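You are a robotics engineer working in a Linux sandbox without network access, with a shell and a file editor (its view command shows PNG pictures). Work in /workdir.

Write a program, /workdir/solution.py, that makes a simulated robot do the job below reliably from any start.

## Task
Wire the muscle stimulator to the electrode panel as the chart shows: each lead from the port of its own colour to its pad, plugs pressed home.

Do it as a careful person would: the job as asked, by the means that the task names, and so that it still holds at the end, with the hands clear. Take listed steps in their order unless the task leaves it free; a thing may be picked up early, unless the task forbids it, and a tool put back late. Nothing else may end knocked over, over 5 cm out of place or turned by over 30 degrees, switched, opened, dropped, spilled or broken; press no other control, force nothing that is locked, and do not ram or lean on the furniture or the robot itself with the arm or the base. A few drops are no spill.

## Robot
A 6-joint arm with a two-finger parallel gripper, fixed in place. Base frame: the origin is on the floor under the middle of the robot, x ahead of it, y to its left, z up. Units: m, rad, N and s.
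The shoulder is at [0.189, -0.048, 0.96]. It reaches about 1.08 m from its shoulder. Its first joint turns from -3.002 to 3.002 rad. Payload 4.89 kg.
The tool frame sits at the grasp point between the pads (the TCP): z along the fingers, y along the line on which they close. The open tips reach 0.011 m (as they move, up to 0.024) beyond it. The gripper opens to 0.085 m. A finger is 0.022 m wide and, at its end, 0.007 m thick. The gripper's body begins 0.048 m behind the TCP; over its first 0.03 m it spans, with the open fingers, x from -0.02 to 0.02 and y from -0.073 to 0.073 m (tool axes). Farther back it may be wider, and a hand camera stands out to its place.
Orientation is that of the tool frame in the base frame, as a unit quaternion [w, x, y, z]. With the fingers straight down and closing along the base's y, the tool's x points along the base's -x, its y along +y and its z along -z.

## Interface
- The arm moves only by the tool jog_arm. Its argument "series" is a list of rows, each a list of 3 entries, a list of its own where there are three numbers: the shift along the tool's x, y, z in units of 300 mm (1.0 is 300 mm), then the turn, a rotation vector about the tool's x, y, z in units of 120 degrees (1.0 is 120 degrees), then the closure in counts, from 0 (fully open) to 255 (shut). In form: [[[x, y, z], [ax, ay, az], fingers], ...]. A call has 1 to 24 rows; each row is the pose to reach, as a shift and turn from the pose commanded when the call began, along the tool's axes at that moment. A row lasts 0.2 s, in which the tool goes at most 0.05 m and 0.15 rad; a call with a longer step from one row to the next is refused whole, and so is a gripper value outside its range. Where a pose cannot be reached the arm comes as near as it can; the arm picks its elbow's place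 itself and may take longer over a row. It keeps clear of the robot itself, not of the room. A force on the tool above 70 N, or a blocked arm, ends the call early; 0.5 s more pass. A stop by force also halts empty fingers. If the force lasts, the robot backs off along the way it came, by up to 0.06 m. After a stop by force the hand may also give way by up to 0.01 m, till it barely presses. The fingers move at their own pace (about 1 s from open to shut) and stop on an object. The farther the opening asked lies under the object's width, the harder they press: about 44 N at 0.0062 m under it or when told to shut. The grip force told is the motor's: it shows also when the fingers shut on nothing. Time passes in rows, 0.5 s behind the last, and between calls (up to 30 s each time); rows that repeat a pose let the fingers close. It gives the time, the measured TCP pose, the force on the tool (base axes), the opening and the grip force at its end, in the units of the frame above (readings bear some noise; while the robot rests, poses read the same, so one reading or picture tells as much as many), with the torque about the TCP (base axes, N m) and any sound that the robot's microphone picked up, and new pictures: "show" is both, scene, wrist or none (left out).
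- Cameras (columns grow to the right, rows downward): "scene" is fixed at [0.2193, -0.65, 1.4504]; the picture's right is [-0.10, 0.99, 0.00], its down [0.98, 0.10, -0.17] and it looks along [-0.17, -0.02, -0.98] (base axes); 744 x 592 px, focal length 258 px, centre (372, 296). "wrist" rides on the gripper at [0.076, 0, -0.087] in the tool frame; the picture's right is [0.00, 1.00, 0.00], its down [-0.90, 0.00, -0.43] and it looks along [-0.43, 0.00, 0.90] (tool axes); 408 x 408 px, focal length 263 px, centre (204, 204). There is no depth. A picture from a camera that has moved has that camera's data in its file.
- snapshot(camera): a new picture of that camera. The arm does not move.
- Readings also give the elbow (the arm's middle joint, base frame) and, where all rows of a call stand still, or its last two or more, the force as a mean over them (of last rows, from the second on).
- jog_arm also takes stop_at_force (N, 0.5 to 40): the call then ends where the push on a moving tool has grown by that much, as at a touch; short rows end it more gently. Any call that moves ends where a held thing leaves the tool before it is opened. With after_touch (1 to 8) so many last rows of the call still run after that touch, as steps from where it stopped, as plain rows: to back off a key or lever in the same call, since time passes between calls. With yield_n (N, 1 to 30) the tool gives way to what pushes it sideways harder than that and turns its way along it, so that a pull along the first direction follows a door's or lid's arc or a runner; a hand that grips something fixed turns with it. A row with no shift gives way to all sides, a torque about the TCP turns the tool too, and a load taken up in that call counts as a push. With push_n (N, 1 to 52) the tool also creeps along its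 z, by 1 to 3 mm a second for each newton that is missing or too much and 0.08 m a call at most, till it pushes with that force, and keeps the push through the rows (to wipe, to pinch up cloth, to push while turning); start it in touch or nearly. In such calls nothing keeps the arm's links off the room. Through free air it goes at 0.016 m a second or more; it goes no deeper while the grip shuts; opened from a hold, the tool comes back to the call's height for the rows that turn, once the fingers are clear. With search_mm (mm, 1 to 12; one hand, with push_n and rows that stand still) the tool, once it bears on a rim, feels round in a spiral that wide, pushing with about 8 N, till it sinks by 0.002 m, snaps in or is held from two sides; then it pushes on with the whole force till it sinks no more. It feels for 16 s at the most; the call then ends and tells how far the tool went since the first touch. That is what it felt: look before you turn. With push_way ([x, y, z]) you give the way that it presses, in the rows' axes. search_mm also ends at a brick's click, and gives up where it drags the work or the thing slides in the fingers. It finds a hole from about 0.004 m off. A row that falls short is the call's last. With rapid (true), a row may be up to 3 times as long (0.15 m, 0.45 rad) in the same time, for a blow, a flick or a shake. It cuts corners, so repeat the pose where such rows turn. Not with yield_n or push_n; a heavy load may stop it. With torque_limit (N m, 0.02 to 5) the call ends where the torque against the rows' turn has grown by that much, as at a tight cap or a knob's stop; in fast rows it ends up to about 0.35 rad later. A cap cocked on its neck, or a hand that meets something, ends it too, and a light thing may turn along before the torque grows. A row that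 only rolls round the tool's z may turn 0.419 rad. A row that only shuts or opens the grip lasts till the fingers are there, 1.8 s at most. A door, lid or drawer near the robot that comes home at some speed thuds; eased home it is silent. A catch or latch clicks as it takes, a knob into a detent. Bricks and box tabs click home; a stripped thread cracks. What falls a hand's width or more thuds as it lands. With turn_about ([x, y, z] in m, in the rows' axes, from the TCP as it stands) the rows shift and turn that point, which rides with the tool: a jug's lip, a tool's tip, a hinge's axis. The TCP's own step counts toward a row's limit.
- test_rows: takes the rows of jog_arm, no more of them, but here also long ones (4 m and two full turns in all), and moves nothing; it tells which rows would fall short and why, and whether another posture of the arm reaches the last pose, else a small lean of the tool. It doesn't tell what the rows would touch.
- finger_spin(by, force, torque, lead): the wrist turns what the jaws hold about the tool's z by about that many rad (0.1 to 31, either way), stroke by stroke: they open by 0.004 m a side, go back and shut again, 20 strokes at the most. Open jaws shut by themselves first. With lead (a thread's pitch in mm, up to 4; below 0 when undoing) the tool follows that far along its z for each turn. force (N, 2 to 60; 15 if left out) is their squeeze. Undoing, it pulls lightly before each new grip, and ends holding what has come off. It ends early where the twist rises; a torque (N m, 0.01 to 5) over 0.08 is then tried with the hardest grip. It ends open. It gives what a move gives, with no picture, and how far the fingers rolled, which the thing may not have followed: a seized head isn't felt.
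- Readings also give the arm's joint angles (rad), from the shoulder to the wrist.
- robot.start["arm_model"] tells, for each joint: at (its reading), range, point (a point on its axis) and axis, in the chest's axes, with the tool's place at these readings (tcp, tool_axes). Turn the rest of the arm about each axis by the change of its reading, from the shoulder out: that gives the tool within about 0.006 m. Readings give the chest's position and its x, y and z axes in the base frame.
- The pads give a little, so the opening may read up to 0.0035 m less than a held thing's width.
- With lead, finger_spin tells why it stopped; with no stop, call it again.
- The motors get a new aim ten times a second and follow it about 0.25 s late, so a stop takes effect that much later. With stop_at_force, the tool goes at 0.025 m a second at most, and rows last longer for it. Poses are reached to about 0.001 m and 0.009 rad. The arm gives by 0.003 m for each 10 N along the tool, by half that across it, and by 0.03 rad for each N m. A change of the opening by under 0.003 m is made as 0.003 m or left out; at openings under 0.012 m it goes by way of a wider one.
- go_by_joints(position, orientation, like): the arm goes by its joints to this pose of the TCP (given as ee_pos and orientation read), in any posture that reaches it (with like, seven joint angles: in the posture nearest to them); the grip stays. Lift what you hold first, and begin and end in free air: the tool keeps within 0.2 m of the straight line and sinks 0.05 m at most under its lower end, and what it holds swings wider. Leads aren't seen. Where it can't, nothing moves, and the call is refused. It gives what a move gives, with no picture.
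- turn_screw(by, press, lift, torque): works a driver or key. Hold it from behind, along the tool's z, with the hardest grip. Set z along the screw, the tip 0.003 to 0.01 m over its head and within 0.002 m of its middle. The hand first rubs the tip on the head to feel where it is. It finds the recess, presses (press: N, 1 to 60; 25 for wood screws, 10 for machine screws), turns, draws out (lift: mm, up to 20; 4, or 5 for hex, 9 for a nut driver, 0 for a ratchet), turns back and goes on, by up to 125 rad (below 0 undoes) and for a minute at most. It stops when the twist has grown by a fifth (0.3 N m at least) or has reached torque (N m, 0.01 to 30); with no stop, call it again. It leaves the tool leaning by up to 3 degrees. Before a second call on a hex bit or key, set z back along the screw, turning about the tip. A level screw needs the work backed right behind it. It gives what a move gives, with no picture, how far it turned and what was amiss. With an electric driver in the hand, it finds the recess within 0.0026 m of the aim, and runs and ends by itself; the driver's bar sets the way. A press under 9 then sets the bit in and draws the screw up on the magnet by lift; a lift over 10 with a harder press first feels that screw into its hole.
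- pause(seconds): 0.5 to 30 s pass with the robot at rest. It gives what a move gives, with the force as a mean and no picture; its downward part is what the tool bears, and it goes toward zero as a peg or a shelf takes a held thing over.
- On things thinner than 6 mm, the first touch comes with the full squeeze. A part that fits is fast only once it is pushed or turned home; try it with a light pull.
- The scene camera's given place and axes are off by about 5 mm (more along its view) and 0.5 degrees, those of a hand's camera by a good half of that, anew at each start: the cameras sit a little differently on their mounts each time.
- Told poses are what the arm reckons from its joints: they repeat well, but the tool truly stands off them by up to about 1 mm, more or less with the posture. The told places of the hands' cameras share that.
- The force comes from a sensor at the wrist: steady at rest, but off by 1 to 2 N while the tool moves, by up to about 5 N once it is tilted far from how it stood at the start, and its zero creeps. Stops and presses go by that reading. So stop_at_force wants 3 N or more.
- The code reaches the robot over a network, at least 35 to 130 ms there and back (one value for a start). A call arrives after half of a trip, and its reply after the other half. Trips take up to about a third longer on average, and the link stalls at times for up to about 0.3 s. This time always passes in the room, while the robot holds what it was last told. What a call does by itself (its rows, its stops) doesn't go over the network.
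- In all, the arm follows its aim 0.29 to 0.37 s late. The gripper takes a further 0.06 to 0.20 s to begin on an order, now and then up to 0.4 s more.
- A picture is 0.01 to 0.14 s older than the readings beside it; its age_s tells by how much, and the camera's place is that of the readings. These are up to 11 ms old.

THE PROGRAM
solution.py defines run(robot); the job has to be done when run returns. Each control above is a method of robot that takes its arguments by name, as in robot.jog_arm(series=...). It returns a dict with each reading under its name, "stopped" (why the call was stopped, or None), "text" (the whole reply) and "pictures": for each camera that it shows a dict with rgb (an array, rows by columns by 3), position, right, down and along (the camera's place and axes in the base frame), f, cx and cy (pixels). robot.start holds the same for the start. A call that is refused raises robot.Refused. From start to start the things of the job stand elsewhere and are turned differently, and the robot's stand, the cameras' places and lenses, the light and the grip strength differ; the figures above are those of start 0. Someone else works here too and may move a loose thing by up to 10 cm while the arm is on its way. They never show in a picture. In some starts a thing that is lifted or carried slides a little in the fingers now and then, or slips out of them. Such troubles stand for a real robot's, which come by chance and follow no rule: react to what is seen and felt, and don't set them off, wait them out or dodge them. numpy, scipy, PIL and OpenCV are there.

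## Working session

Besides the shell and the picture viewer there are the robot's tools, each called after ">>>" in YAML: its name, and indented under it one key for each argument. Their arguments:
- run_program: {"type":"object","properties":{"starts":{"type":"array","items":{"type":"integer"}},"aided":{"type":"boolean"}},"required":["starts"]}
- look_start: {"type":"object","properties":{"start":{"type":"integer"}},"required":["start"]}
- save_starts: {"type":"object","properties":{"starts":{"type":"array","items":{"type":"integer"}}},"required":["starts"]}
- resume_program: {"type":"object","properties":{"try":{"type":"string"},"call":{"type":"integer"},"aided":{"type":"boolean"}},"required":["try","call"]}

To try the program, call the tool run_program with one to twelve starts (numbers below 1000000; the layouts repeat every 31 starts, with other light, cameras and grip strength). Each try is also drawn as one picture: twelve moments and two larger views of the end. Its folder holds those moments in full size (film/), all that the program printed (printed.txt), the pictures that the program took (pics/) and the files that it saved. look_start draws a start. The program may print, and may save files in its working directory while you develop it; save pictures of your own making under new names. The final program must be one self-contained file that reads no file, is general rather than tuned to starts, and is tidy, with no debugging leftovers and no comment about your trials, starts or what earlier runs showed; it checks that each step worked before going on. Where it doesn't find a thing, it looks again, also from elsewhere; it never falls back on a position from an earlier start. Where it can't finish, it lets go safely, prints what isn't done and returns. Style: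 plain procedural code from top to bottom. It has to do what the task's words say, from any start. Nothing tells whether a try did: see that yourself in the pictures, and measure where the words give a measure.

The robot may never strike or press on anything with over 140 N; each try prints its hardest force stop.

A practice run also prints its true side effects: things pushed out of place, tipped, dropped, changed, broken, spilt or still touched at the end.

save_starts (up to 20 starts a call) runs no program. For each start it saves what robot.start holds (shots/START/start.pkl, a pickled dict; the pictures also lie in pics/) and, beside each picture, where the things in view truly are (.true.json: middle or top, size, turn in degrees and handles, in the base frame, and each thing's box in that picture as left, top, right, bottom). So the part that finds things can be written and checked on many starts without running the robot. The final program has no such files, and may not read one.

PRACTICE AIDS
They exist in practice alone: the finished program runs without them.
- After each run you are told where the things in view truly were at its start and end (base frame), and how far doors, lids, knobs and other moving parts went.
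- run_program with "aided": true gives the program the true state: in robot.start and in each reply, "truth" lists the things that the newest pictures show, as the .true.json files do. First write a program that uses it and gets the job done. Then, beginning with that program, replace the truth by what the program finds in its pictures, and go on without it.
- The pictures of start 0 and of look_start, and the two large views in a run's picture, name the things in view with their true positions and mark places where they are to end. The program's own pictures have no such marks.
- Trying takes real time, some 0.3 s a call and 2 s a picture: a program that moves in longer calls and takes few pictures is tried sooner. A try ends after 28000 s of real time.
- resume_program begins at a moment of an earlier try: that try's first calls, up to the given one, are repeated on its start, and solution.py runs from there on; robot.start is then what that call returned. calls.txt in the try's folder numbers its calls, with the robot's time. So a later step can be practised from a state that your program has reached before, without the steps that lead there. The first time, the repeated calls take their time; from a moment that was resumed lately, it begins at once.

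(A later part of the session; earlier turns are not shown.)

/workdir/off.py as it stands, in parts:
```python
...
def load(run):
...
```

```bash
cd /workdir && sed -n 1,340p parts/e_work.py
```

```text
# ---------------------------------------------------------------- taking a plug

def within_reach(plug):
    """Whether a plug lies as near to its lead's other end, if that is plugged in, as the lead allows."""
    return all(np.linalg.norm(plug.centre - socket(*where)) < LEAD_LENGTH + 0.04
               for where in sockets_of(plug.colour) if where in S.filled)


def believable(plug):
    """Whether a plug is within its lead's reach, and not where a close look has twice shown none."""
    missed = sum(other.colour == plug.colour and np.linalg.norm(other.centre - plug.centre) < 0.012 for other in S.missed)
    return missed < 2 and within_reach(plug)


def follow_box(view, k):
    """Take over a box's new place if the picture shows that it has been moved; True if so."""
    box = S.boxes[k]
    seen = locate_box(view, box, 0.13, 0.6)
    log("box", k, seen and (round(seen.score, 2), seen.top - box.top, round(wrap(seen.yaw - box.yaw), 3), list(seen.holes)))
    slack = 0.004 if seen and len(seen.holes) > 1 else 0.008
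    if seen and (np.linalg.norm(seen.top - box.top) > slack or abs(wrap(seen.yaw - box.yaw)) > 12 * slack):
        log("BOX MOVED")
        S.boxes[k] = seen
    return S.boxes[k] is seen


def overview():
    """A picture of the whole bench, with the boxes' places brought up to date."""
    set_grip(OPEN)
    for _ in range(3):
        view = look(bench(0.0, 0.1), 0.52, S.front)
        if view:
            for k in (0, 1):
                if follow_box(view, k):
                    near = look(S.boxes[k].top, 0.3, S.front)
                    S.boxes[k] = near and locate_box(near, S.boxes[k], 0.02, 0.12) or S.boxes[k]
            return view
        rise_clear()
    raise GiveUp("the arm cannot get over the bench")


def loose_plugs(views):
    """A map of the table, with the loose plugs that the views show."""
    chart = table_map([view for view in views if view], bench(0.0, 0.16), 0.52, 0.27)
    chart.plugs = []
    for colour in (colour for colour in range(5) if free_sockets(colour)):
        plugs = [measure_plug(plug, chart.views) for plug in spot_plugs(chart, colour)[:4]]
        log("plug", [(colour, plug.centre, round(plug.yaw, 2), round(plug.rise, 2), round(plug.roll, 2), round(plug.misfit, 2)) for plug in plugs if plug])
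        plugs = [plug for plug in plugs if plug and believable(plug)]
        chart.plugs += sorted(plugs, key=lambda plug: plug.doubt)[:len(free_sockets(colour))]
    return chart


def survey():
    """Look for the loose plugs from nearby, and from more places if a lead shows none."""
    views = [overview()]
    begun = [colour for colour in range(5) if len(free_sockets(colour)) == 1]
    wanted = begun or [colour for colour in range(5) if free_sockets(colour)]
    chart = table_map(views, bench(0.0, 0.16), 0.52, 0.27)
    spotted = [plug.centre for colour in wanted for plug in spot_plugs(chart, colour)[:len(free_sockets(colour))]
               if within_reach(plug)]
    aheads = [(centre - S.middle) @ level(S.front) for centre in spotted] or [0.18]
    targets = [bench(right, np.clip((min(aheads) + max(aheads)) / 2, 0.15, 0.3)) for right in (0.2, 0.0, -0.2)]
    views += [look(target, 0.33, S.front) for target in (spotted[:1] if begun and spotted else targets)]
    chart = loose_plugs(views)
    if set(wanted) - {plug.colour for plug in chart.plugs}:
        log("LOOK AGAIN")
        views += [look(bench(right, ahead), 0.33, S.front)
                  for right, ahead in ((-0.36, 0.2), (-0.27, 0.0), (-0.09, 0.0), (0.09, 0.0), (0.27, 0.0), (0.36, 0.2), (0.0, 0.25))]
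        chart = loose_plugs(views)
    if S.known_table is None:
        things = [box.top for box in S.boxes] + [plug.centre for plug in chart.plugs]
        S.known_table = cv2.convexHull(np.float32(things)[:, :2].copy())
    return chart


def held_point(hold, along):
    """A point on the held plug's axis, in the tool's frame."""
    return hold.middle + along * np.array([np.sin(hold.angle), 0.0, np.cos(hold.angle)])


def corner_pose(corner, heading, lean):
    """The pose whose fingertips have their lowest corner at a point."""
    pose = np.array([0.0, 0.0, 0.0, heading, lean])
    return shifted(pose, corner - axes(pose) @ [-PAD_HALF_WIDTH * np.sign(lean), 0.0, PAD_TIP])


def grasp_pose(plug, grasp):
    """The pose whose fingertips take the plug's body, clear of its front face and of what it lies on."""
    facing = np.sign(np.cos(grasp.skew))
    along = facing * (BODY_HALF - 0.004 - 2 * PAD_HALF_WIDTH * np.cos(grasp.lean)) + grasp.along
    corner = plug.centre + along * plug_axes(plug)[:, 0] + (grasp.lift - PLUG_HALF) * UP
    corner[2] = max(corner[2], ground(corner) + grasp.lift)
    return corner_pose(corner, plug.yaw + grasp.skew, max(0.01, grasp.lean + facing * np.clip(plug.rise, -0.3, 0.15)))


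def foreign_gap(chart, colour, point, yaw):
    """How near other loose leads pass by the side of a point on this one."""
    others = [other for other in range(5) if other != colour and len(free_sockets(other)) == 2]
    row, column = cell_of(chart, point).round().astype(int)
    near = np.s_[max(row - 40, 0):max(row + 40, 0), max(column - 40, 0):max(column + 40, 0)]
    cells = chart.grid[near][chart.shares[near][..., others].sum(-1) > 0.5] - point
    return abs(cells[abs(cells @ level(yaw)) < 0.012] @ level(yaw + np.pi / 2)).min(initial=1.0)


def room_at(pose, gap, plugs):
    """The hand's room at a grasp and how it crowds the standing leads; None if the arm cannot come down on it."""
    balls = body_balls(pose, gap)
    if balls is None or any(arm_posture(pose + [0, 0, 0.08, turn, 0]) is None for turn in (-0.03, 0.03)):
        return None
    room = hard_room(balls, [plug for plug in plugs if np.linalg.norm(plug.centre - pose[:3]) < 0.15])
    return 1500 * max(0.0, 0.004 - room) + 0.3 * brushing(balls) if room > 0.0008 else None


def plan_grasp(chart, plug, styles=((0.785, 0), (0.7, 0), (0.61, 0)), skews=(0.0, 0.1, -0.1, 0.18, -0.18)):
    """The best way to take a plug, of the styles (lean, shift towards the pin); None if the fingers find no room."""
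    others = [other for other in chart.plugs
              if other.colour != plug.colour or np.linalg.norm(other.centre - plug.centre) > 0.008]
    beside = foreign_gap(chart, plug.colour, plug.centre - 0.005 * level(plug.yaw), plug.yaw)
    grasps = []
    for (lean, along), gap, skew in itertools.product(styles, (0.027, 0.021), skews):
        crowded, askew = beside < gap / 2 + 0.009, abs(np.sin(skew))
        grasp = SimpleNamespace(lean=lean, along=along, gap=gap + 0.03 * askew, skew=skew,
                                lift=0.0052 if crowded else 0.0022)
        price = room_at(grasp_pose(plug, grasp), grasp.gap, others)
        if price is not None and room_at(grasp_pose(plug, grasp), 2 * PLUG_HALF, others) is not None:
            price += 8 * abs(styles[0][0] - lean) + 150 * abs(along) + 100 * (0.027 - gap)
            grasp.price = price + 15 * askew + 1.5 * crowded
            grasps.append(grasp)
    return min(grasps, key=lambda grasp: grasp.price, default=None)


def sight_again(plug, view):
    """The plug as a new picture shows it, or None if it no longer lies there."""
    near = table_map([view], on_plane(view, project(view, plug.centre), S.table + PLUG_HALF), 0.05, 0.05)
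    for spotted in spot_plugs(near, plug.colour):
        centre = on_plane(view, project(view, spotted.centre), plug.centre[2])
        if np.linalg.norm(centre - plug.centre) < 0.012 and abs(wrap(spotted.yaw - plug.yaw)) < 0.4:
            return SimpleNamespace(colour=plug.colour, centre=centre, yaw=spotted.yaw, rise=plug.rise, roll=plug.roll)
    return None


def holding():
    """Whether the fingers stand as wide as a plug's body, over its faces or over its edges."""
    return -0.0013 < S.reading["finger_gap"] - 2 * PLUG_HALF < 0.0045


def rise_clear():
    move(shifted(here(), 0.08 * UP))


def make_hold(colour, centre, way):
    """How a plug with this middle and this way of its pin sits in the fingers as they stand."""
    place, R = tool()
    anchors = [where for where in sockets_of(colour) if where in S.filled]
    return SimpleNamespace(colour=colour, middle=(centre - place) @ R * [1, 0, 1], taken_at=here(),
                           angle=np.arctan2(way @ R[:, 0], way @ R[:, 2]), anchor=anchors[0] if anchors else None)


def lay_flat(plug):
    """Press a plug that the fingers have caught by its edges against what it lies on, so that it rolls square."""
    before = here()[2]
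    press(12, rows=6)
    press(1)
    lowest = ground(plug.centre) + max(PLUG_HALF, S.reading["finger_gap"] / 2)
    plug.centre[2] = max(plug.centre[2] + here()[2] - before, lowest)
    log("FLATTENED", S.reading["finger_gap"], round(here()[2] - before, 4))


def take(chart, plug, grasp):
    """Take a plug off the table; how it sits in the fingers, or None."""
    set_grip(grip_for(grasp.gap))
    if not travel(shifted(grasp_pose(plug, grasp), 0.08 * UP)):
        return None
    views = sorted(chart.views, key=lambda view: np.linalg.norm(camera(view)[0] - plug.centre))[:1]
    for start, end in ((0.045, 0.018), (0.017, 0.0)):
        view = snapshot()
        seen = sight_again(plug, view)
        if seen is None:
            log("PLUG HAS GONE")
            S.missed.append(plug)
            rise_clear()
            return None
        views = [view] + (views if np.linalg.norm(seen.centre - plug.centre) < 0.004 else [])
        plug = fit_plug(seen, views)
        log("refit", plug.centre, round(plug.yaw, 3), round(plug.rise, 2), round(plug.roll, 2), round(plug.misfit, 2), len(views))
        pose = grasp_pose(plug, grasp)
        if arm_posture(pose) is None or not move(shifted(pose, start * UP)):
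            rise_clear()
            return None
        move(shifted(pose, end * UP), stop_at_force=6)
        if here()[2] > pose[2] + end + 0.003:
            log("BLOCKED", here() - unwound(pose), S.reading["force"], S.reading["stopped"])
            rise_clear()
            return None
    set_grip(SHUT)
    log("gap", S.reading["finger_gap"], S.reading["grip_force"], S.reading["force"])
    if S.reading["finger_gap"] > 2 * PLUG_HALF + 0.0002:
        lay_flat(plug)
    if not holding():
        set_grip(grip_for(grasp.gap))
        rise_clear()
        return None
    hold = make_hold(plug.colour, plug.centre, plug_axes(plug)[:, 0])
    log("seat", hold.middle, round(hold.angle, 3))
    move(shifted(here(), 0.06 * UP), step=0.025)
    return hold if holding() else None


def set_down(pose, hold=None):
    """Carry what the fingers hold to a pose on the table, and leave it there."""
    if S.reading["finger_gap"] > 0.001:
        stops = best_way(here(), shifted(pose, 0.04 * UP), 2 * PLUG_HALF, hold)[1]
        if move(*stops, shifted(pose, 0.02 * UP), step=0.025):
            move(shifted(pose, 0.002 * UP), stop_at_force=4)
    set_grip(grip_for(0.024))
    rise_clear()


# ---------------------------------------------------------------- freeing a plug that is hemmed in

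def better_place(chart, plug, pose):
    """The pose in which the hand, holding on as at the given pose, lays the plug in the open; None if none."""
    rest = SimpleNamespace(grid=chart.grid, shares=chart.shares, plugs=[p for p in chart.plugs if p is not plug])
    clutter = cv2.blur((~chart.bare & (chart.shares[..., plug.colour] < 0.1)).astype(np.float32), (45, 45))
    along_bench = wrap(2 * (S.front + np.pi / 2 - plug.yaw)) / 2
    anchors = [socket(*where) for where in sockets_of(plug.colour) if where in S.filled]
    places = []
    for right, ahead in itertools.product(np.arange(-0.12, 0.121, 0.03), np.arange(0.06, 0.32, 0.02)):
        centre = bench((plug.centre - S.middle) @ level(S.front + np.pi / 2) + right, ahead, PLUG_HALF)
        moved, inside = np.linalg.norm(centre - plug.centre), cv2.pointPolygonTest(S.known_table, tuple(centre[:2]), True)
        if moved > 0.025 and inside > 0 and all(np.linalg.norm(centre - anchor) < LEAD_LENGTH - 0.08 for anchor in anchors):
            price = 30 * ndimage.map_coordinates(clutter, cell_of(chart, [centre]), order=0, cval=1.0)[0]
            price += 200 * max(0.0, 0.06 - box_distance(centre)) + 100 * max(0.0, 0.03 - inside) + 30 * moved
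            places += [(price + abs(turn), centre, turn) for turn in (0.0, along_bench / 2, along_bench)]
    options = []
    for price, centre, turn in sorted(places, key=lambda place: place[0])[:25]:
        laid = SimpleNamespace(colour=plug.colour, centre=centre, yaw=plug.yaw + turn, rise=0.0, roll=0.0)
        grasp = plan_grasp(rest, laid, skews=(0.0,))
        end = np.r_[centre + Rotation.from_rotvec(turn * UP).apply(pose[:3] - plug.centre), pose[3] + turn, pose[4]]
        end[2] = max(end[2], pose[2] - plug.centre[2] + centre[2], corner_pose(S.middle, 0.0, pose[4])[2])
        room = room_at(end, 0.024, rest.plugs)
        if grasp and room is not None and abs(unwound(end)[3] - unwound(pose)[3]) < 2:
            options.append((price + grasp.price + room, end))
    log("place", options and min(options, key=lambda option: option[0])[1] - pose)
    return min(options, key=lambda option: option[0])[1] if options else None


def shift_by_body(chart, plug):
    """Lift a plug by its body, with the hand as upright as need be, and lay it in the open; False if no room."""
    styles = (0.01, 0), (0.01, 0.014), (0.01, -0.014), (0.35, 0), (0.7, 0)
    grasp = plan_grasp(chart, plug, styles, (0.0, 0.2, -0.2, np.pi, np.pi + 0.2, np.pi - 0.2))
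    log("shift", grasp)
    if grasp is None or grasp.price > 9:
        return False
    hold = take(chart, plug, grasp)
    if hold:
        place = better_place(chart, plug, hold.taken_at)
        set_down(hold.taken_at if place is None else place, hold)
    return True


def plan_pinch(chart, colour, spots, gap):
    """The best pose in which to pinch a lead at one of the spots; None if the fingers find no room."""
    options = []
    for count, (point, way) in enumerate(spots):
        crowding = 600 * max(0.0, gap - foreign_gap(chart, colour, point, way))
        for skew, flip, lean in itertools.product((0.0, 0.4, -0.4), (0.0, np.pi), (0.0, 0.3, 0.6)):
            pose = corner_pose(np.r_[point[:2], S.table + 0.001], way + skew + flip, lean)
            price = room_at(pose, gap + 0.002, chart.plugs)
            if price is not None:
                options.append((price + crowding + 0.5 * abs(count - 1) + 5 * abs(skew) + 3 * lean, pose))
    price, pose = min(options, key=lambda option: option[0], default=(np.inf, None))
    log("pinch", round(price, 1), pose)
    return pose if price < 8 else None


def pinch(pose, gap):
    """Come down over a lead till the fingertips feel the table, and shut them; True if they hold it."""
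    set_grip(grip_for(gap))
    if not travel(shifted(pose, 0.08 * UP)):
        return False
    move(shifted(pose, 0.05 * UP))
    move(shifted(pose, -0.004 * UP), stop_at_force=4)
    if here()[2] < pose[2] + 0.003:
        move(shifted(here(), 0.0012 * UP))
        set_grip(SHUT)
        log("pinched", here() - unwound(pose), S.reading["finger_gap"])
    if 0.0005 < S.reading["finger_gap"] < 0.0065:
        return True
    set_grip(grip_for(gap))
    rise_clear()
    return False


def shift_by_lead(chart, plug):
    """Pinch a plug's lead and draw the plug into the open by it; False if the fingers find no room."""
    pose = plan_pinch(chart, plug.colour, follow_lead(chart, plug), 0.02)
    if pose is not None and pinch(pose, 0.02):
        pose = here()
        move(shifted(pose, 0.02 * UP))
        place = better_place(chart, plug, pose)
        set_down(pose if place is None else place)
    return pose is not None


def haul_in(chart, colour):
    """Lift a lead by its far end and draw it in, to bring back a plug that is out of sight, as over the table's edge."""
    origin = next((socket(*where) for where in sockets_of(colour) if where in S.filled), S.middle)
    spots = far_end(chart.views[0], colour, origin)
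    view = spots and look(spots[0][0], 0.3, S.front)
    pose = plan_pinch(chart, colour, far_end(view, colour, origin), 0.03) if view else None
    log("HAUL", colour, spots[:1], pose)
    if pose is not None and pinch(pose, 0.03):
        pose = here()
        inward = bench(0.7 * (pose[:3] - S.middle) @ level(S.front + np.pi / 2), 0.14) - np.r_[pose[:2], S.table]
        move(shifted(pose, 0.12 * UP + 0.25 * inward), shifted(pose, 0.1 * UP + 0.6 * inward), step=0.015)
        set_down(shifted(pose, inward + 0.01 * UP))


def shift_by_top(chart, plug):
    """Slide a plug slowly towards the open with the shut fingertips on its top; False if they cannot get there."""
    def crowding(way):
        path = plug.centre + np.outer([0.01, 0.02, 0.035], level(way))
        near = sum(np.clip(0.04 - np.linalg.norm(path - other.centre, axis=1), 0, None) for other in others)
        price = 300 * (near + 2 * np.clip(0.05 - box_distance(path), 0, None)).sum() + 3 * abs(np.sin(way - plug.yaw))
        return price + hazard(line(pose, shifted(pose, path[-1] - plug.centre), 0.01), 0.0)

    others = [other for other in chart.plugs if other is not plug]
    options = []
    for turn, aside in itertools.product(np.arange(4) * np.pi / 2, (0.0, 0.004, -0.004, 0.008, -0.008)):
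        tip = plug.centre + aside * level(plug.yaw + np.pi / 2) + PLUG_HALF * UP
        pose = corner_pose(tip, plug.yaw + turn, 0.0)
        price = room_at(pose, 0.0, others)
        if price is not None:
            options.append((price + 300 * abs(aside) + 600 * max(0.0, abs(aside * np.cos(turn)) - 0.004), pose))
    if not options:
        return False
```

```bash
cd /workdir && sed -n 341,660p parts/e_work.py; cat parts/z_run.py
```

```text
    pose = min(options, key=lambda option: option[0])[1]
    way = min(np.arange(0, 2 * np.pi, 0.3), key=crowding)
    log("DRAG", pose, round(way, 2))
    set_grip(grip_for(0.03))
    if not travel(shifted(pose, 0.08 * UP)) or sight_again(plug, snapshot()) is None:
        return True
    set_grip(SHUT)
    move(shifted(pose, 0.04 * UP))
    move(shifted(pose, -0.004 * UP), stop_at_force=4)
    touched = here()[2]
    for _ in range(5):
        if abs(touched - pose[2]) > 0.008 or abs(here()[2] - touched) > 0.002:
            break
        move(shifted(here(), 0.007 * level(way)), step=0.0015, push_n=4, push_way=[0, 0, 1])
        log("dragged", here() - unwound(pose), S.reading["force"], S.reading["stopped"])
    rise_clear()
    return True


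def shift_plug(chart, plug):
    """Move a plug that the leaning hand cannot get at to where it can, by other means after fruitless tries."""
    means = [shift_by_body, shift_by_lead, shift_by_top]
    first = S.tries[plug.colour] // 2 % 3
    any(shift(chart, plug) for shift in means[first:] + means[:first])


# ---------------------------------------------------------------- plugging in

def pin_pose(hold, point, heading):
    """The pose that holds the plug upright with its pin's tip at a point."""
    pose = np.array([0.0, 0.0, 0.0, heading, -hold.angle])
    return shifted(pose, point - axes(pose) @ held_point(hold, BODY_HALF + PIN_LENGTH))


def overhanging(where, colour):
    """Points, seen from straight above, at which other leads hang about a socket."""
    wired = [other for other in range(5) if other != colour and len(free_sockets(other)) < 2]
    view = look(socket(*where), 0.3, S.front) if wired else None
    if view is None:
        return np.zeros((0, 3))
    grid = plane_grid(socket(*where) + 0.035 * UP, 0.0, 0.12, 0.12, 0.001)
    shades, seen = sample(view, tint(view), grid)
    return grid[seen & (colour_shares(shades)[..., wired].sum(-1) > 0.5)]


def clear_run_up(cables, hole, heading):
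    """How far before a socket the plug must come down, so as to push hanging leads aside and not trap them."""
    ahead, aside = (cables - hole) @ level(heading), (cables - hole) @ level(heading + np.pi / 2)
    for run_up in np.arange(0.0, 0.12, 0.005):
        if (np.maximum(abs(ahead - run_up - 0.002), abs(aside)) < 0.013 + 0.08 * run_up).sum() < 4:
            break
    return run_up


def hooking(hole, heading):
    """The price for coming to a socket over a standing plug, whose lead would be dragged along and trapped."""
    way = between(hole + 0.03 * level(heading), hole + 0.15 * level(heading), 13)
    gap = min((np.linalg.norm((way - socket(*where))[:, :2], axis=1).min() for where in S.filled), default=1.0)
    return 1000 * max(0.0, 0.04 - gap)


def plan_approach(hold, where, cables):
    """The side from which to come to a socket, the run-up, and the stops on the way to above its beginning."""
    hole = socket(*where)
    options = []
    for turn in np.arange(-1.4, 1.41, 0.2):
        heading = S.front + turn
        run_up = clear_run_up(cables, hole, heading)
        above = pin_pose(hold, hole + 0.006 * UP, heading)
        hover = shifted(above, run_up * level(heading) + 0.04 * UP)
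        price = hazard([hover, *line(shifted(above, run_up * level(heading)), above, 0.012)], 0.022, hold)
        price += 0.5 * hazard([shifted(hover, out * level(heading)) for out in (0.04, 0.08)], 0.022)
        options.append((price + hooking(hole, heading) + 3 * abs(turn) + 40 * run_up, heading, run_up, hover))
    ways = []
    for price, heading, run_up, hover in sorted(options, key=lambda option: option[0])[:3]:
        for out in (0.17, 0.11, 0.05):
            stage = shifted(hover, max(0.0, out - run_up) * level(heading) + 0.01 * UP)
            first, stops = best_way(here(), stage, 2 * PLUG_HALF, hold)
            last = hazard(line(stage, hover), 2 * PLUG_HALF, hold)
            ways.append((2 * price + first + last - (0 if hold.anchor else 40 * out), heading, run_up, stops + [hover]))
    return min(ways, key=lambda way: way[0])


def draw_up(by):
    move(shifted(here(), by * UP), step=0.02)


def standing_out(hold, hole):
    """How far the held plug is from home, by the place of the fingers."""
    place, R = tool()
    return (place + R @ hold.middle - hole)[2] - BODY_HALF


def aim(view, hold, where):
    """From above a socket, see where it is and whether the plug has slid in the fingers."""
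    place, R = tool()
    posed = place + R @ hold.middle, R @ Rotation.from_rotvec([0, hold.angle - np.pi / 2, 0]).as_matrix()
    slide, misfit = slide_along(outline_patch(view, hold.colour, *posed, 0.012, past_fingers=False), *posed, 0.3)
    hold.middle = held_point(hold, slide - 0.0007 if abs(slide - 0.0007) > 0.0012 else 0.0)
    pixel = find_holes(view, S.boxes[where[0]]).get(where[1])
    hole = socket(*where) if pixel is None else on_plane(view, pixel, socket(*where)[2])
    log("hover", pixel is not None and hole - socket(*where), "slide", round(slide, 4), round(misfit, 2), hold.middle)
    if not -0.003 < slide < 0.008 or misfit > 0.22:
        return None
    return hole if np.linalg.norm(hole - socket(*where)) > 0.0025 else socket(*where)


def come_in(hold, hole, heading, run_up):
    """Bring the pin in low over the run-up, to just above the hole."""
    above = pin_pose(hold, hole + 0.003 * UP, heading)
    if not move(shifted(above, run_up * level(heading) + 0.002 * UP), step=0.02):
        return False
    if run_up:
        move(above, stop_at_force=10)
        log("swept", here() - unwound(above), S.reading["force"], S.reading["stopped"])
    return (here() - above)[:3] @ level(heading) < 0.004


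def probe(hold, hole, heading):
    """Try the pin on and about the hole with light, straight pushes; how far ahead it sank in, or None."""
    offsets = [(0, 0), (3, 0), (-3, 0), (6, 0), (-6, 0), (1.5, 2.5), (1.5, -2.5), (-1.5, 2.5), (-1.5, -2.5), (9, 0), (-9, 0)]
    felt, flat = {}, PIN_LENGTH - 0.0003
    for _ in range(len(offsets) + 2):
        deep = [offset for offset in felt if felt[offset] < flat - SUNK]
        if not deep and not offsets:
            break
        ahead, aside = offset = min(deep, key=felt.get) if deep else offsets.pop(0)
        spot = hole + 0.001 * (ahead * level(heading) + aside * level(heading + np.pi / 2))
        above = pin_pose(hold, spot + (max(flat, PIN_LENGTH) - PIN_LENGTH + 0.003) * UP, heading)
        if not move(above, above, step=0.02) or not holding():
            break
        press(min(14.0, 0.52 * S.reading["grip_force"]), rows=8)
        felt[offset] = standing_out(hold, hole)
        log("probe", ahead, aside, round(felt[offset], 4), S.reading["force"])
        if felt[offset] < flat - SUNK:
            return 0.001 * ahead if holding() and felt[offset] > -0.004 else None
        flat = sorted(felt.values())[-2:][0]
        draw_up(0.009)
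    return None


def held_sideways():
    """Whether the socket keeps the plug from following a slight sideways move, as it does once the pin is well in."""
    start = here()[:3]
    jog([[[0, 0.003 / 0.3, 0], [0, 0, 0], S.grip]] * 2)
    followed = np.linalg.norm(here()[:3] - start)
    log("sideways", round(followed, 4), S.reading["force"])
    jog([[[0, -0.003 / 0.3, 0], [0, 0, 0], S.grip]] * 2)
    return followed < 0.002


def press_shoulders(hole, heading, lean):
    """Press a standing plug down with the fingertips on its top, braced on its collar; how far it then stands out."""
    top = corner_pose(hole + 2 * BODY_HALF * UP, heading, lean)
    move(shifted(top, 0.009 * UP), step=0.02)
    set_grip(grip_for(0.0095))
    move(shifted(top, -0.007 * UP), stop_at_force=5)
    log("touch", round(here()[2] - top[2], 4), S.reading["finger_gap"])
    if here()[2] > top[2] - 0.004:
        set_grip(SHUT)
        log("collar", S.reading["finger_gap"], S.reading["force"])
        press(32)
        log("loaded", round(here()[2] - top[2], 4), S.reading["force"], S.reading["finger_gap"])
        press(LIGHT_TOUCH)
    out = here()[2] - top[2]
    log("home", round(out, 4), S.reading["force"], S.reading["finger_gap"])
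    set_grip(grip_for(0.022))
    return out


def comb(hole, heading, lean, way):
    """Draw the open fingertips past a standing plug's foot, to take out a lead that is caught under it."""
    start = corner_pose(hole - way * 0.011 * level(heading), heading, lean)
    move(shifted(start, 0.012 * UP), step=0.02)
    move(shifted(start, -0.003 * UP), stop_at_force=4)
    felt = here()[2] - start[2]
    log("COMB", way, round(felt, 4), S.reading["force"])
    start[2] += min(felt, 0.003) + 0.0013
    move(start, shifted(start, way * 0.027 * level(heading)), stop_at_force=12)
    return felt


def back_off(heading):
    pose = here()
    move(shifted(pose, 0.004 * UP), shifted(pose, 0.03 * level(heading) + 0.01 * UP),
         shifted(pose, 0.1 * level(heading) + 0.02 * UP), step=0.025)


def press_home(hole, heading):
    """Let go of a plug that stands in its socket and press it home; how far it stands out in the end."""
    side, lean = level(heading + np.pi / 2), here()[4]
    hole = hole + (here()[:3] - hole) @ side * side
    set_grip(grip_for(0.022))
    out = press_shoulders(hole, heading, lean)
    for way in (-1, 1, -1, 1):
        if out < HOME_WITHIN:
            break
        felt = comb(hole, heading, lean, way)
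        out = press_shoulders(hole, heading, lean) - (felt if abs(felt) < 0.002 else 0.0)
    return out


def plug_in(hold, where, cables):
    """Carry the held plug to its socket and press it home; True if it sits there."""
    for _ in range(2):
        price, heading, run_up, stops = plan_approach(hold, where, cables)
        log("approach", round(price, 1), "turn", round(wrap(heading - S.front), 2), "run-up", round(run_up, 3), len(stops))
        if price > 400 or not move(*stops, step=0.025) or not holding():
            log("CARRY STOPPED", S.reading["stopped"], S.reading["finger_gap"])
            return False
        view = snapshot()
        if find_holes(view, S.boxes[where[0]]) or not follow_box(view, where[0]):
            break
    hole = aim(view, hold, where)
    if hole is None:
        return False
    spot = hole + S.habit[where[0]] * level(heading)
    ahead = probe(hold, spot, heading) if come_in(hold, spot, heading, run_up) else None
    if ahead is not None:
        snapped = press(26)
        log("pushed", round(standing_out(hold, hole), 4), snapped, S.reading["force"], S.reading["finger_gap"])
        press(2)
        if snapped or held_sideways():
            S.habit[where[0]] += 0.4 * ahead
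            out = press_home(hole, heading)
            back_off(heading)
            if out > -0.004:
                S.filled[where] = SimpleNamespace(heading=heading, out=out)
            return where in S.filled
    draw_up(0.022)
    move(shifted(here(), 0.025 * UP + 0.03 * level(heading)), step=0.02)
    return False


def check_plugs():
    """Look at the plugs from the front, and strike off those that no longer stand in their sockets."""
    overview()
    for k, box in enumerate(S.boxes):
        view = look(box.top, 0.3, S.front, 0.7)
        holes = find_holes(view, box) if view else {}
        for colour in range(5):
            where = sockets_of(colour)[k]
            if view and where in S.filled:
                centre = socket(*where) + BODY_HALF * UP
                upright = Rotation.from_euler("ZY", [S.filled[where].heading, np.pi / 2]).as_matrix()
                _, pixels, share = outline_patch(view, colour, centre, upright, 0.008)
                off_disc = np.linalg.norm(on_plane(view, pixels, box.top[2]) - socket(*where), axis=1) > 0.017 * (k == 0)
                slide, misfit = slide_along((view, pixels[off_disc], share[off_disc]), centre, upright, 1.0)
                log("check", where, round(slide, 4), round(misfit, 2), where[1] in holes)
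                if misfit > 0.45 or misfit > 0.28 and where[1] in holes:
                    log("STRUCK", where)
                    del S.filled[where]


# ---------------------------------------------------------------- the job

def choose(chart):
    """The next lead, with its plug, socket and grasp: one once begun, else one that lies on top, back pads first."""
    options = []
    for colour in (colour for colour in range(5) if free_sockets(colour) and S.tries[colour] <= MOST_TRIES):
        sockets, plugs = free_sockets(colour), [plug for plug in chart.plugs if plug.colour == colour]
        port, pad = (socket(*where) for where in sockets_of(colour))
        price = 120 * (pad - S.boxes[1].top) @ level(S.front) - 2 * colour + 2 * max(0, S.tries[colour] - 1)
        if len(sockets) == 1:
            price -= 100
        else:
            hidden = covered_length(chart, plugs) if len(plugs) == 2 else 1.5
            log("lead", colour, "hidden", round(hidden, 2))
            price += 15 * np.clip(hidden - 0.7, 0, 2.5) + 0.1 * hidden
        if not plugs:
            options.append((price + 40, colour, None, None, None))
            continue
        end = S.tries[colour] // 4 % len(plugs)
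        plug = sorted(plugs, key=lambda plug: plug.centre @ (pad - port))[end]
        grasp = plan_grasp(chart, plug)
        log("option", colour, round(price, 1), grasp)
        options.append((price + (min(grasp.price, 3) if grasp else 3), colour, plug, sockets[end], grasp))
    return min(options, key=lambda option: option[0])[1:] if options else None


def work_on(chart, colour, plug, where, grasp):
    """Plug a plug in, or move it to where that can be done; True if it is home."""
    log("CHOICE", colour, where, grasp and (grasp.lean, round(grasp.gap, 3), grasp.skew, grasp.lift, round(grasp.price, 1)))
    if plug is None:
        haul_in(chart, colour)
        return False
    if grasp is None or grasp.price > 7 or S.tries[colour] % 4 == 3:
        shift_plug(chart, plug)
        return False
    cables = overhanging(where, colour)
    hold = take(chart, plug, grasp)
    if hold and plug_in(hold, where, cables):
        return True
    log("FAILED")
    if hold and S.grip == SHUT:
        set_down(hold.taken_at, hold)
    return False


def wire():
    """Plug in one plug after the other, until a last look finds them all in place or nothing more helps."""
    for _ in range(MOST_ROUNDS):
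        if len(S.filled) == 10:
            check_plugs()
        if len(S.filled) == 10:
            return
        chart = survey()
        choice = choose(chart)
        if choice is None:
            log("NO CHOICE")
            return
        S.tries[choice[0]] = 0 if work_on(chart, *choice) else S.tries[choice[0]] + 1


def let_go():
    """Lower whatever the fingers hold till it touches, release it, and lift the hand away."""
    if S.grip == SHUT and S.reading["finger_gap"] > 0.001:
        move(np.r_[here()[:2], S.table + 0.02, here()[3:]], stop_at_force=4)
    set_grip(grip_for(0.03))
    rise_clear()


def run(robot):
    S.robot, S.reading, S.grip, S.mount = robot, robot.start, OPEN, np.zeros(6)
    S.joint_range = np.delete(np.array(robot.start["arm_model"]["range"], float), 2, axis=0)
    S.hands, S.filled, S.pads, S.tries, S.habit = {}, {}, [], [0] * 5, [0.0, 0.0]
    S.known_table, S.missed = None, []
    try:
        find_bench()
        S.pads = read_chart()
        print("chart:", ", ".join(f"port {port + 1} to pad {PAD_NAMES[pad]}" for port, pad in enumerate(S.pads)))
        wire()
    except (GiveUp, robot.Refused) as reason:
        print("stopped:", reason)
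        let_go()
    if not S.pads:
        print("not done: no lead is wired")
    for colour, pad in enumerate(S.pads):
        lead = f"the lead from port {colour + 1} to pad {PAD_NAMES[pad]}"
        if free_sockets(colour):
            print(f"not done: {lead} is not plugged in")
        elif max(S.filled[where].out for where in sockets_of(colour)) > HOME_WITHIN:
            print(f"not done: a plug of {lead} does not go fully home")
    log("FILLED", len(S.filled))
```

```bash
cd /workdir && cat parts/d_room.py; cat devwrap.py faults.py ti.py res.py
```

```text
# ---------------------------------------------------------------- keeping clear

def between(start, end, count):
    return np.linspace(np.asarray(start, float), np.asarray(end, float), count)


def hand_balls(gap):
    """Balls (x, y, z, radius) in the tool's frame that cover the hand; the fingers' have no radius."""
    key = round(gap, 3)
    if key not in S.hands:
        points = []
        for block in hand_blocks(key):
            for face in np.split(block, 2):
                points += [between(a, b, int(np.linalg.norm(a - b) / 0.006) + 2)[1:]
                           for a, b in zip(face, np.roll(face, 1, axis=0))]
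            points.append(sum(np.split(block, 2)) / 2)
        points = np.vstack(points)
        S.hands[key] = np.vstack([np.c_[points, np.zeros(len(points))],
                                  between([0, 0, -0.115, 0.04], [0, 0, -0.27, 0.044], 7),
                                  between([0.045, 0, -0.117, 0.008], [0.081, 0, -0.098, 0.019], 3),
                                  between([-0.042, 0, -0.096, 0.02], [-0.042, 0, -0.11, 0.02], 2)])
    return S.hands[key]


def body_balls(pose, gap):
    """Balls that cover the hand, the wrist and the forearm; None out of reach."""
    arm = arm_posture(pose)
    if arm is None:
        return None
    hand = hand_balls(gap)
    links = np.vstack([between(arm.wrist, arm.knuckle, 4), between(arm.knuckle, arm.knuckle - 0.15 * arm.side, 5),
                       between(arm.knuckle - 0.127 * arm.side, arm.elbow, 10)])
    return np.vstack([np.c_[pose[:3] + hand[:, :3] @ axes(pose).T, hand[:, 3]], np.c_[links, np.full(len(links), 0.05)]])


def block_distance(points, centre, R, half):
    outside = abs((points - centre) @ R) - half
    return np.linalg.norm(np.maximum(outside, 0), axis=-1) + np.minimum(outside.max(-1), 0)


def box_distance(points):
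    return np.min([block_distance(points, box.top - box.kind.height * UP, Rotation.from_rotvec(box.yaw * UP).as_matrix(),
                                  [*box.kind.half, box.kind.height]) for box in S.boxes], axis=0)


def ground(point):
    """The height of what a thing at this point would lie on."""
    tops = [box.top[2] for box in S.boxes if point[2] > box.top[2] - 0.01
            and (abs([(point - box.top) @ level(box.yaw + turn) for turn in (0, np.pi / 2)] / np.array(box.kind.half)) < 1).all()]
    return max(tops, default=S.table)


def hard_room(balls, plugs=()):
    """The least distance from the balls to the boxes, the charts behind them, and plugs; the table counts too."""
    points, radii = balls[:, :3], balls[:, 3]
    height = points[:, 2] - S.table
    corners = np.vstack([box_points(box, np.multiply(box.kind.half, [[1, 1], [-1, 1], [1, -1], [-1, -1]]))
                         for box in S.boxes])
    charts = points @ level(S.front) - (corners @ level(S.front)).min() + 0.45 * height + 0.025
    distances = [box_distance(points), np.maximum(charts, height - 0.33), np.where(radii > 0, height - 0.005, height + 0.01)]
    distances += [block_distance(points, socket(*where) + 0.02 * UP, np.eye(3), [0.008, 0.008, 0.02]) for where in S.filled]
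    for plug in plugs:
        R = plug_axes(plug)
        distances += [block_distance(points, plug.centre, R, [BODY_HALF, PLUG_HALF, PLUG_HALF]),
                      block_distance(points, plug.centre - 0.004 * R[:, 0], R, [BODY_HALF + 0.014, 0.003, 0.003])]
    return (np.min(distances, axis=0) - radii).min()


def arches():
    """Points about where the leads that are plugged in stand in the air."""
    points = []
    for colour in range(len(S.pads)):
        ends = [socket(*where) + 0.038 * UP for where in sockets_of(colour) if where in S.filled]
        if len(ends) == 2:
            height = np.sqrt(max(0.2 * LEAD_LENGTH ** 2 - np.sum((ends[1] - ends[0]) ** 2) / 4, 0.002))
            turn = np.linspace(0, np.pi, 30)[:, None]
            points.append(ends[0] + (ends[1] - ends[0]) * (1 - np.cos(turn)) / 2 + height * np.sin(turn) * UP)
        elif ends:
            points.append(between(ends[0], ends[0] + 0.08 * UP, 6))
    return np.vstack(points) if points else np.zeros((0, 3))


def brushing(balls):
    """How much the balls crowd the standing leads."""
    points = arches()
    room = (spatial.distance.cdist(points, balls[:, :3]) - balls[:, 3]).min(1)
    return np.square(np.clip(1 - room / 0.035, 0, 2)).sum()


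def hazard(poses, gap, hold=None):
    """The price of a way: for brushing leads, straining the held one, and nearing hard things."""
    prices = []
    for pose in poses:
        balls = body_balls(pose, gap)
        if balls is None:
            return np.inf
        strain = 0.0
        if hold:
            pin, body, collar = (pose[:3] + axes(pose) @ held_point(hold, along) for along in (0.022, 0.006, -0.024))
            balls = np.vstack([balls, np.r_[pin, 0.002], np.r_[body, 0.009]])
            if hold.anchor:
                strain = np.linalg.norm(collar - socket(*hold.anchor) - 0.038 * UP) - (LEAD_LENGTH - 0.07)
        prices.append(brushing(balls) + 20000 * max(0.0, 0.003 - hard_room(balls)) + 300 * max(0.0, strain))
    return max(prices) + 0.1 * sum(prices) + 0.01 * len(poses)


def best_way(start, end, gap, hold=None):
    """The stops of the least hazardous of a few ways, with its price."""
    best = np.inf, [end]
    for rise, out in ((0, 0), (0.04, 0), (0.02, 0.06), (0.1, 0), (0.06, 0.12), (0.2, 0), (0.16, 0.12)):
        height = max(min(start[2], end[2]) + rise, min(max(start[2], end[2]), S.table + 0.14 + rise))
        stops = [shifted(pose, max(0.0, height - pose[2]) * UP + out * level(S.front)) for pose in (start, end)]
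        stops = stops + [end] if rise else [end]
        price = hazard(route(start, *stops), gap, hold)
        best = min(best, (price, stops), key=lambda way: way[0])
        if best[0] < 1.0:
            break
    return best


def travel(end):
    """Go to a pose with the hand empty; False if there is no way or the arm was stopped."""
    price, stops = best_way(here(), end, S.reading["finger_gap"])
    if price > 1: log("travel", round(price, 1), len(stops))
    return price < 200 and move(*stops)


def look(target, distance, heading, slant=0.0):
    """A picture of the target from about there, or None."""
    for more, turn in itertools.product((0.0, 0.15, 0.3, 0.45), (0.0, 0.3, -0.3)):
        pose = viewpoint(target, distance, heading + turn, slant + more)
        if hazard([pose], S.reading["finger_gap"]) < 3 and travel(pose):
            return snapshot()
    return None
import sys, os, pickle, time, shutil, traceback, importlib.util
import numpy as np
class Proxy:
    def __init__(s, robot):
        s._r = robot; s.start = robot.start; s.Refused = robot.Refused; s.calls = [('start', {}, s._slim(robot.start))]
    def _slim(s, r):
        r = dict(r); r['text'] = r.get('text', '').split('truth:')[0]; return r
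    def __getattr__(s, name):
        def call(**k):
            r = getattr(s._r, name)(**k); s.calls.append((name, k, s._slim(r))); return r
        return call
def run(robot):
    shutil.copy('/workdir/src.py', 'src_used.py')
    spec = importlib.util.spec_from_file_location('src', 'src_used.py'); src = importlib.util.module_from_spec(spec); spec.loader.exec_module(src)
    p = Proxy(robot); t0 = time.time(); out = open('log.txt', 'w')
    np.set_printoptions(suppress=True, precision=4, linewidth=200)
    def log(*a): print("[%d]" % (len(p.calls) - 1), " ".join(str(x) for x in a).replace("np.float64", "").replace("array", ""), file=out, flush=True)
    src.log = log; src.print = lambda *a: (log('PRINT', *a), print(*a) if not str(a[0]).startswith('chart') else 0)
    states = {}; survey = src.survey
    def saved_survey(*a, **k):
        states[len(p.calls) - 1] = pickle.dumps({k: v for k, v in vars(src.S).items() if k not in ('robot', 'reading')})
        return survey(*a, **k)
    src.survey = saved_survey
    def restore(run, call):
        st = pickle.load(open(f'/workdir/runs/{run}/states.pkl', 'rb')); vars(src.S).update(pickle.loads(st[max(k for k in st if k <= call)]))
        src.S.robot = p; src.S.reading = robot.start
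        for b, kind in zip(src.S.boxes, (src.STIMULATOR, src.PANEL)): b.kind = kind
    src.restore = restore
    if os.path.exists('/workdir/faults_on.py'): exec(open('/workdir/faults_on.py').read(), vars(src))
    try:
        if os.path.exists('/workdir/exp_on.py'):
            src.robot = p; exec(open('/workdir/exp_on.py').read(), vars(src))
        else:
            src.run(p)
    except Exception:
        log(traceback.format_exc()); print(traceback.format_exc()[-400:])
    finally:
        log('real time', round(time.time() - t0), 'cpu', round(time.process_time())); pickle.dump(p.calls, open('calls.pkl', 'wb')); pickle.dump(states, open('states.pkl', 'wb'))
import os as _os, zlib as _z
_rng = np.random.default_rng(_z.crc32(str(np.round(np.array(_os.getpid()))).encode()))
_drops = set(_rng.choice(np.arange(1, 12), 3, replace=False).tolist()); _boxat = int(_rng.integers(1, 12)); _count = [0]
MOST_ROUNDS = 32
_plan = plan_approach; _take = take
def plan_approach(hold, where, cables):
    out = _plan(hold, where, cables); _count[0] += 1
    if _count[0] in _drops:
        poses = route(here(), *out[3], step=0.025); k = int(len(poses) * _rng.uniform(0.3, 1.0)) + 1
        follow(poses[:k]); set_grip(grip_for(0.02)); set_grip(grip_for(0.02)); set_grip(SHUT)
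        log("SLID: injected drop", k, len(poses), here(), S.reading["finger_gap"])
        return out[0], out[1], out[2], [here()]
    return out
import glob,pickle,sys,re,numpy as np
names=['green','red','yellow','blue','orange']; rows=[]
for d in sorted(sum((glob.glob('/workdir/runs/%s_*'%a) for a in sys.argv[1:]),[])):
    calls=pickle.load(open(d+'/calls.pkl','rb'))
    def tr(i,col):
        j=i
        while 'ee_pos' not in calls[j][2]: j-=1
        c=[t for t in calls[i][2].get('truth',[]) if t['name']==names[col]+' plug']
        return min(c,key=lambda t:np.linalg.norm(np.array(t['centre'])-calls[j][2]['ee_pos'])) if c else {}
    for l in open(d+'/log.txt'):
        m=re.match(r'\[(\d+)\] CHOICE (\d)',l)
        if m: col=int(m.group(2))
        m=re.match(r'\[(\d+)\] refit \[(.*)\] \S+ (\S+)',l)
        if m: b=int(m.group(1)); rise=float(m.group(3)); z=float(m.group(2).split()[2])
        m=re.match(r'\[(\d+)\] seat',l)
        if m: a=int(m.group(1))
        m=re.match(r'\[(\d+)\] hover',l)
        if m: rows.append((d.split('/')[-1],int(m.group(1)),round(np.degrees(rise)),z,tr(b,col).get('tilt'),tr(b,col).get('centre',[0]*3)[2],tr(a,col).get('tilt'),tr(int(m.group(1)),col).get('tilt',-1)))
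t=np.array([r[-1] for r in rows]); print(len(t),np.percentile(t,[50,75,90,95,99]))
for r in rows:
    if r[-1]>=6 or abs(r[2])>=5: print(r)
import sys,glob,pickle,re,numpy as np
for d in sorted(glob.glob('/workdir/runs/%s_*'%sys.argv[1]),key=lambda d:int(d.split('start')[-1])):
    L=open(d+'/log.txt').read().splitlines(); T='\n'.join(L)
    home=[float(x)*1000 for x in re.findall(r'\] home (\S+)',T)]; g=re.findall(r'\] gap \S+ (\S+)',T)
    print(d.split('/')[-1], L[-1], '| grip',g[:1],'| run-ups',[x for x in re.findall(r'run-up (\S+)',T) if float(x)],'| extra probes',len(re.findall(r'probe (?!0 0)',T)),'| home %.1f..%.1f'%(min(home),max(home)) if home else '')
    out=[]
    for l in L:
        m=re.search(r'(FAILED|STOPPED|GONE|BLOCKED|AFRESH|MOVED|NO CHOICE|shift|pinch |DRAG|FLATTENED|COMB|PULLED|LOOK AGAIN|STRUCK|SLID|HAUL|FILLED [0-9]$|travel [0-9][0-9])',l)
        if m: out.append(l.split(']')[0][1:]+':'+m.group(1))
        if re.search(r'Error|PRINT (?!chart)',l): out.append(l[:150])
        m=re.search(r'check \S+ \S+ (\S+) (\S+)',l)
        if m and (abs(float(m.group(1)))>0.0046 or float(m.group(2))>0.27): out.append(l)
    if out: print('    ',' '.join(out))
    calls=pickle.load(open(d+'/calls.pkl','rb'))
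    ev=[(i,(r.get('stopped') or '')[:70]) for i,(n,k,r) in enumerate(calls) if r.get('stopped') and 'as much as was asked' not in r['stopped']]
    ev+=[(i,l) for i,(n,k,r) in enumerate(calls) for l in r.get('text','').splitlines() if l.startswith('heard') and l!='heard: snap']
    if ev: print('    ',ev)
```

```bash
cd /workdir && cat ed.py && cat sl.py && python3 sl.py 028 030 2>&1 | tail -20; python3 ti.py 031 | tail -30; for s in 35 45; do python3 - <<E
import pickle
print($s, sorted(pickle.load(open('/workdir/runs/031_start$s/states.pkl','rb'))))
E
done
```

```text
def sub(p, *pairs):
    p='/workdir/parts/'+p; s=open(p).read()
    for a,b in pairs:
        assert s.count(a)==1,(p,a,s.count(a))
        s=s.replace(a,b)
    open(p,'w').write(s)
def cut(p,a,b,new=''):
    p='/workdir/parts/'+p; s=open(p).read(); i=s.index(a); j=s.index(b,i); open(p,'w').write(s[:i]+new+s[j:])
import glob,pickle,sys,re,numpy as np
from scipy.spatial.transform import Rotation
names=['green','red','yellow','blue','orange']; n=0
for d in sorted(glob.glob('/workdir/runs/%s_*'%sys.argv[1])):
    calls=pickle.load(open(d+'/calls.pkl','rb')); out=[]
    def rel(i,col):
        r=calls[i][2]; w,x,y,z=r['orientation']; R=Rotation.from_quat([x,y,z,w]).as_matrix()
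        c=[(np.array(t['centre'])-r['ee_pos'])@R*1000 for t in r.get('truth',[]) if t['name']==names[col]+' plug']
        return min(c,key=np.linalg.norm) if c else None
    for l in open(d+'/log.txt'):
        m=re.match(r'\[(\d+)\] CHOICE (\d)',l)
        if m: col=int(m.group(2))
        m=re.match(r'\[(\d+)\] seat',l)
        if m: a=int(m.group(1))
        m=re.match(r'\[(\d+)\] (hover|CARRY)',l)
        if m:
            n+=1; P=[(i,rel(i,col)) for i in range(a,int(m.group(1))+1) if 'ee_pos' in calls[i][2]]; P=[p for p in P if p[1] is not None]
            for (i,p),(j,q) in zip(P,P[1:]):
                if np.linalg.norm(p-q)>2.5: out.append((j,names[col],(q-p).round(0).tolist()))
    if out: print(d.split('/')[-1],out)
print(n)
028_start25 [(80, 'orange', [0.0, 0.0, 3.0]), (261, 'red', [-2.0, -1.0, 1.0])]
80
63 [ 1.   3.  10.8 18.7 21.9]
('031_start31', 280, -2, 0.7488, 81, 0.75, 81, 6)
('031_start31', 433, -40, 0.76, 43, 0.758, 44, 4)
('031_start35', 422, -6, 0.7496, 72, 0.751, 72, 11)
('031_start35', 468, -5, 0.7495, 65, 0.752, 65, 19)
('031_start35', 501, 0, 0.7489, 64, 0.752, 65, 25)
('031_start35', 534, -7, 0.7499, 62, 0.753, 62, 20)
('031_start37', 126, -1, 0.7516, 68, 0.754, 74, 12)
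('031_start37', 394, 0, 0.7468, 90, 0.747, 90, 6)
('031_start40', 174, -45, 0.7567, 42, 0.758, 43, 1)
('031_start45', 223, 0, 0.7505, 80, 0.751, 80, 10)
('031_start45', 312, 3, 0.751, 112, 0.751, 112, 20)
('031_start45', 661, 6, 0.7515, 112, 0.752, 112, 16)
('031_start50', 405, -2, 0.7485, 76, 0.751, 78, 10)
35 [26, 46, 72, 98, 118, 154, 185, 207, 246, 265, 286, 319, 358, 382, 403, 435, 449, 481, 515, 547, 566, 602, 646, 678, 697, 731]
45 [30, 53, 89, 108, 140, 169, 199, 239, 268, 286, 353, 392, 414, 433, 466, 489, 528, 563, 601, 634, 705, 734, 768]
```

```bash
cd /workdir && python3 res.py 031; cat lg.sh tr.py sh.py
```

```text
031_start31 [487] real time 936 cpu 58 | grip ['40.1'] | run-ups ['0.015', '0.015', '0.015', '0.03'] | extra probes 2 | home -0.2..0.3
     53:SLID 54:STOPPED 54:FAILED 225:SLID 226:STOPPED 226:FAILED 253:SLID 254:STOPPED 254:FAILED 429:FLATTENED
031_start35 [736] real time 1341 cpu 91 | grip ['43.7'] | run-ups ['0.015', '0.01'] | extra probes 0 | home -6.6..0.5
     35:shift 35:pinch  69:SLID 70:STOPPED 70:FAILED 95:SLID 96:STOPPED 96:FAILED 107:pinch  194:DRAG 251:shift 270:shift 281:FLATTENED 379:SLID 380:STOPPED 380:FAILED 387:shift 398:FLATTENED 435:FAILED 440:pinch  477:FAILED 510:FAILED 543:FAILED 552:shift 607:LOOK AGAIN 683:shift 736:NO CHOICE [736] PRINT not done: the lead from port 2 to pad C is not plugged in 736:FILLED 9
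     [(67, 'heard: thud')]
031_start37 [668] real time 1135 cpu 96 | grip ['30.2'] | run-ups ['0.02'] | extra probes 1 | home -0.2..1.1
     71:shift 104:SLID 105:STOPPED 105:FAILED 123:FLATTENED 151:shift 191:SLID 192:STOPPED 192:FAILED 292:SLID 293:STOPPED 293:FAILED 352:FLATTENED 453:shift 463:pinch  463:shift 470:GONE 481:pinch  481:shift 488:GONE 534:shift 534:pinch  543:LOOK AGAIN 559:pinch  559:HAUL 562:pinch  562:shift 571:LOOK AGAIN 587:pinch  587:HAUL 596:LOOK AGAIN 612:pinch  612:HAUL 621:LOOK AGAIN 637:pinch  637:HAUL 646:LOOK AGAIN 662:pinch  662:HAUL 665:shift 665:pinch  668:NO CHOICE [668] PRINT not done: the lead from port 1 to pad D is not plugged in 668:FILLED 9
031_start40 [760] real time 1400 cpu 123 | grip ['43.4'] | run-ups ['0.115', '0.005'] | extra probes 0 | home 0.1..0.6
     54:SLID 55:STOPPED 55:FAILED 81:SLID 82:STOPPED 82:FAILED 209:SLID 210:STOPPED 210:FAILED 217:shift 220:GONE 226:pinch  226:DRAG 236:pinch  236:DRAG 244:DRAG 254:DRAG 264:shift 264:pinch  264:DRAG 272:shift 272:pinch  272:DRAG 361:FAILED 379:FAILED 384:pinch  384:DRAG 407:FAILED 417:shift 417:pinch  431:shift 431:pinch  482:shift 550:FAILED 573:FLATTENED 597:LOOK AGAIN 611:shift 611:pinch  611:DRAG 624:LOOK AGAIN 638:shift 638:pinch  638:DRAG 651:LOOK AGAIN 665:pinch  665:DRAG 678:LOOK AGAIN 692:pinch  692:DRAG 707:LOOK AGAIN 721:DRAG 736:LOOK AGAIN 750:DRAG [760] PRINT not done: the lead from port 3 to pad A is not plugged in [760] PRINT not done: the lead from port 5 to pad B is not plugged in 760:FILLED 8
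031_start45 [791] real time 1381 cpu 92 | grip ['24.4'] | run-ups ['0.035', '0.01'] | extra probes 21 | home -7.5..0.3
     39:shift 94:shift 166:SLID 167:STOPPED 167:FAILED 191:FLATTENED 196:SLID 197:STOPPED 197:FAILED 239:FAILED 265:SLID 266:STOPPED 266:FAILED 277:pinch  277:DRAG 348:FAILED 397:shift 409:FLATTENED 419:shift 475:shift 657:FLATTENED 705:FAILED 714:LOOK AGAIN 733:GONE 734:FAILED 743:LOOK AGAIN 757:shift 777:LOOK AGAIN 791:NO CHOICE [791] PRINT not done: the lead from port 3 to pad A is not plugged in 791:FILLED 8
     [(241, 'heard: thud')]
031_start50 [573] real time 1112 cpu 77 | grip ['29.7'] | run-ups ['0.02', '0.02', '0.025'] | extra probes 0 | home -0.4..0.4
     41:shift 165:shift 176:FLATTENED 241:SLID 242:STOPPED 242:FAILED 289:shift 309:shift 344:SLID 345:STOPPED 345:FAILED 352:pinch  352:DRAG 381:SLID 382:STOPPED 382:FAILED [573] check (1, 1) -0.0015 0.29 False
#!/bin/bash
# usage: lg.sh run  (short log)
grep -v -e '] plug ' -e '] option' -e '] lead ' -e '] box [01] ' -e '] refit' -e '] seat' -e '] touch' -e '] scan' /workdir/runs/$1/log.txt | cut -c1-${2:-150}
from off import *
import sys
run,a,b,col=sys.argv[1],int(sys.argv[2]),int(sys.argv[3]),sys.argv[4]
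calls,V=load(run)
for i in range(a,b+1):
    n,k,r=calls[i]
    if 'ee_pos' in r: S.reading=r
    elif i>a: pass
    place,R=tool(); ts=[t for t in r.get('truth',[]) if col+' plug' in t['name']]
    t=min(ts,key=lambda t:np.linalg.norm(np.array(t['centre'])-place)) if ts else None
    print(i,n[:4],{x:(y if x!='series' else len(y)) for x,y in k.items() if x not in('push_way','camera')},here().round(3),'F',r.get('force'),'gap',r.get('finger_gap'),t and (t['centre'],t.get('tilt'),((np.array(t['centre'])-place)@R*1000).round(0)),[l for l in r['text'].splitlines() if l.startswith('heard')],(r.get('stopped') or '')[:50])
from off import *
import sys
calls,V=load(sys.argv[1]); cols=int(sys.argv[2]); sc=float(sys.argv[3])
ims=[]
for a in sys.argv[4:]:
    i=min(V,key=lambda k:abs(k-int(a))); im=np.clip(255*(V[i].rgb/255)**0.7,0,255).astype(np.uint8).copy(); cv2.putText(im,str(i),(4,14),0,.5,(255,255,255),1); ims.append(im)
show(ims,cols,sc)
```

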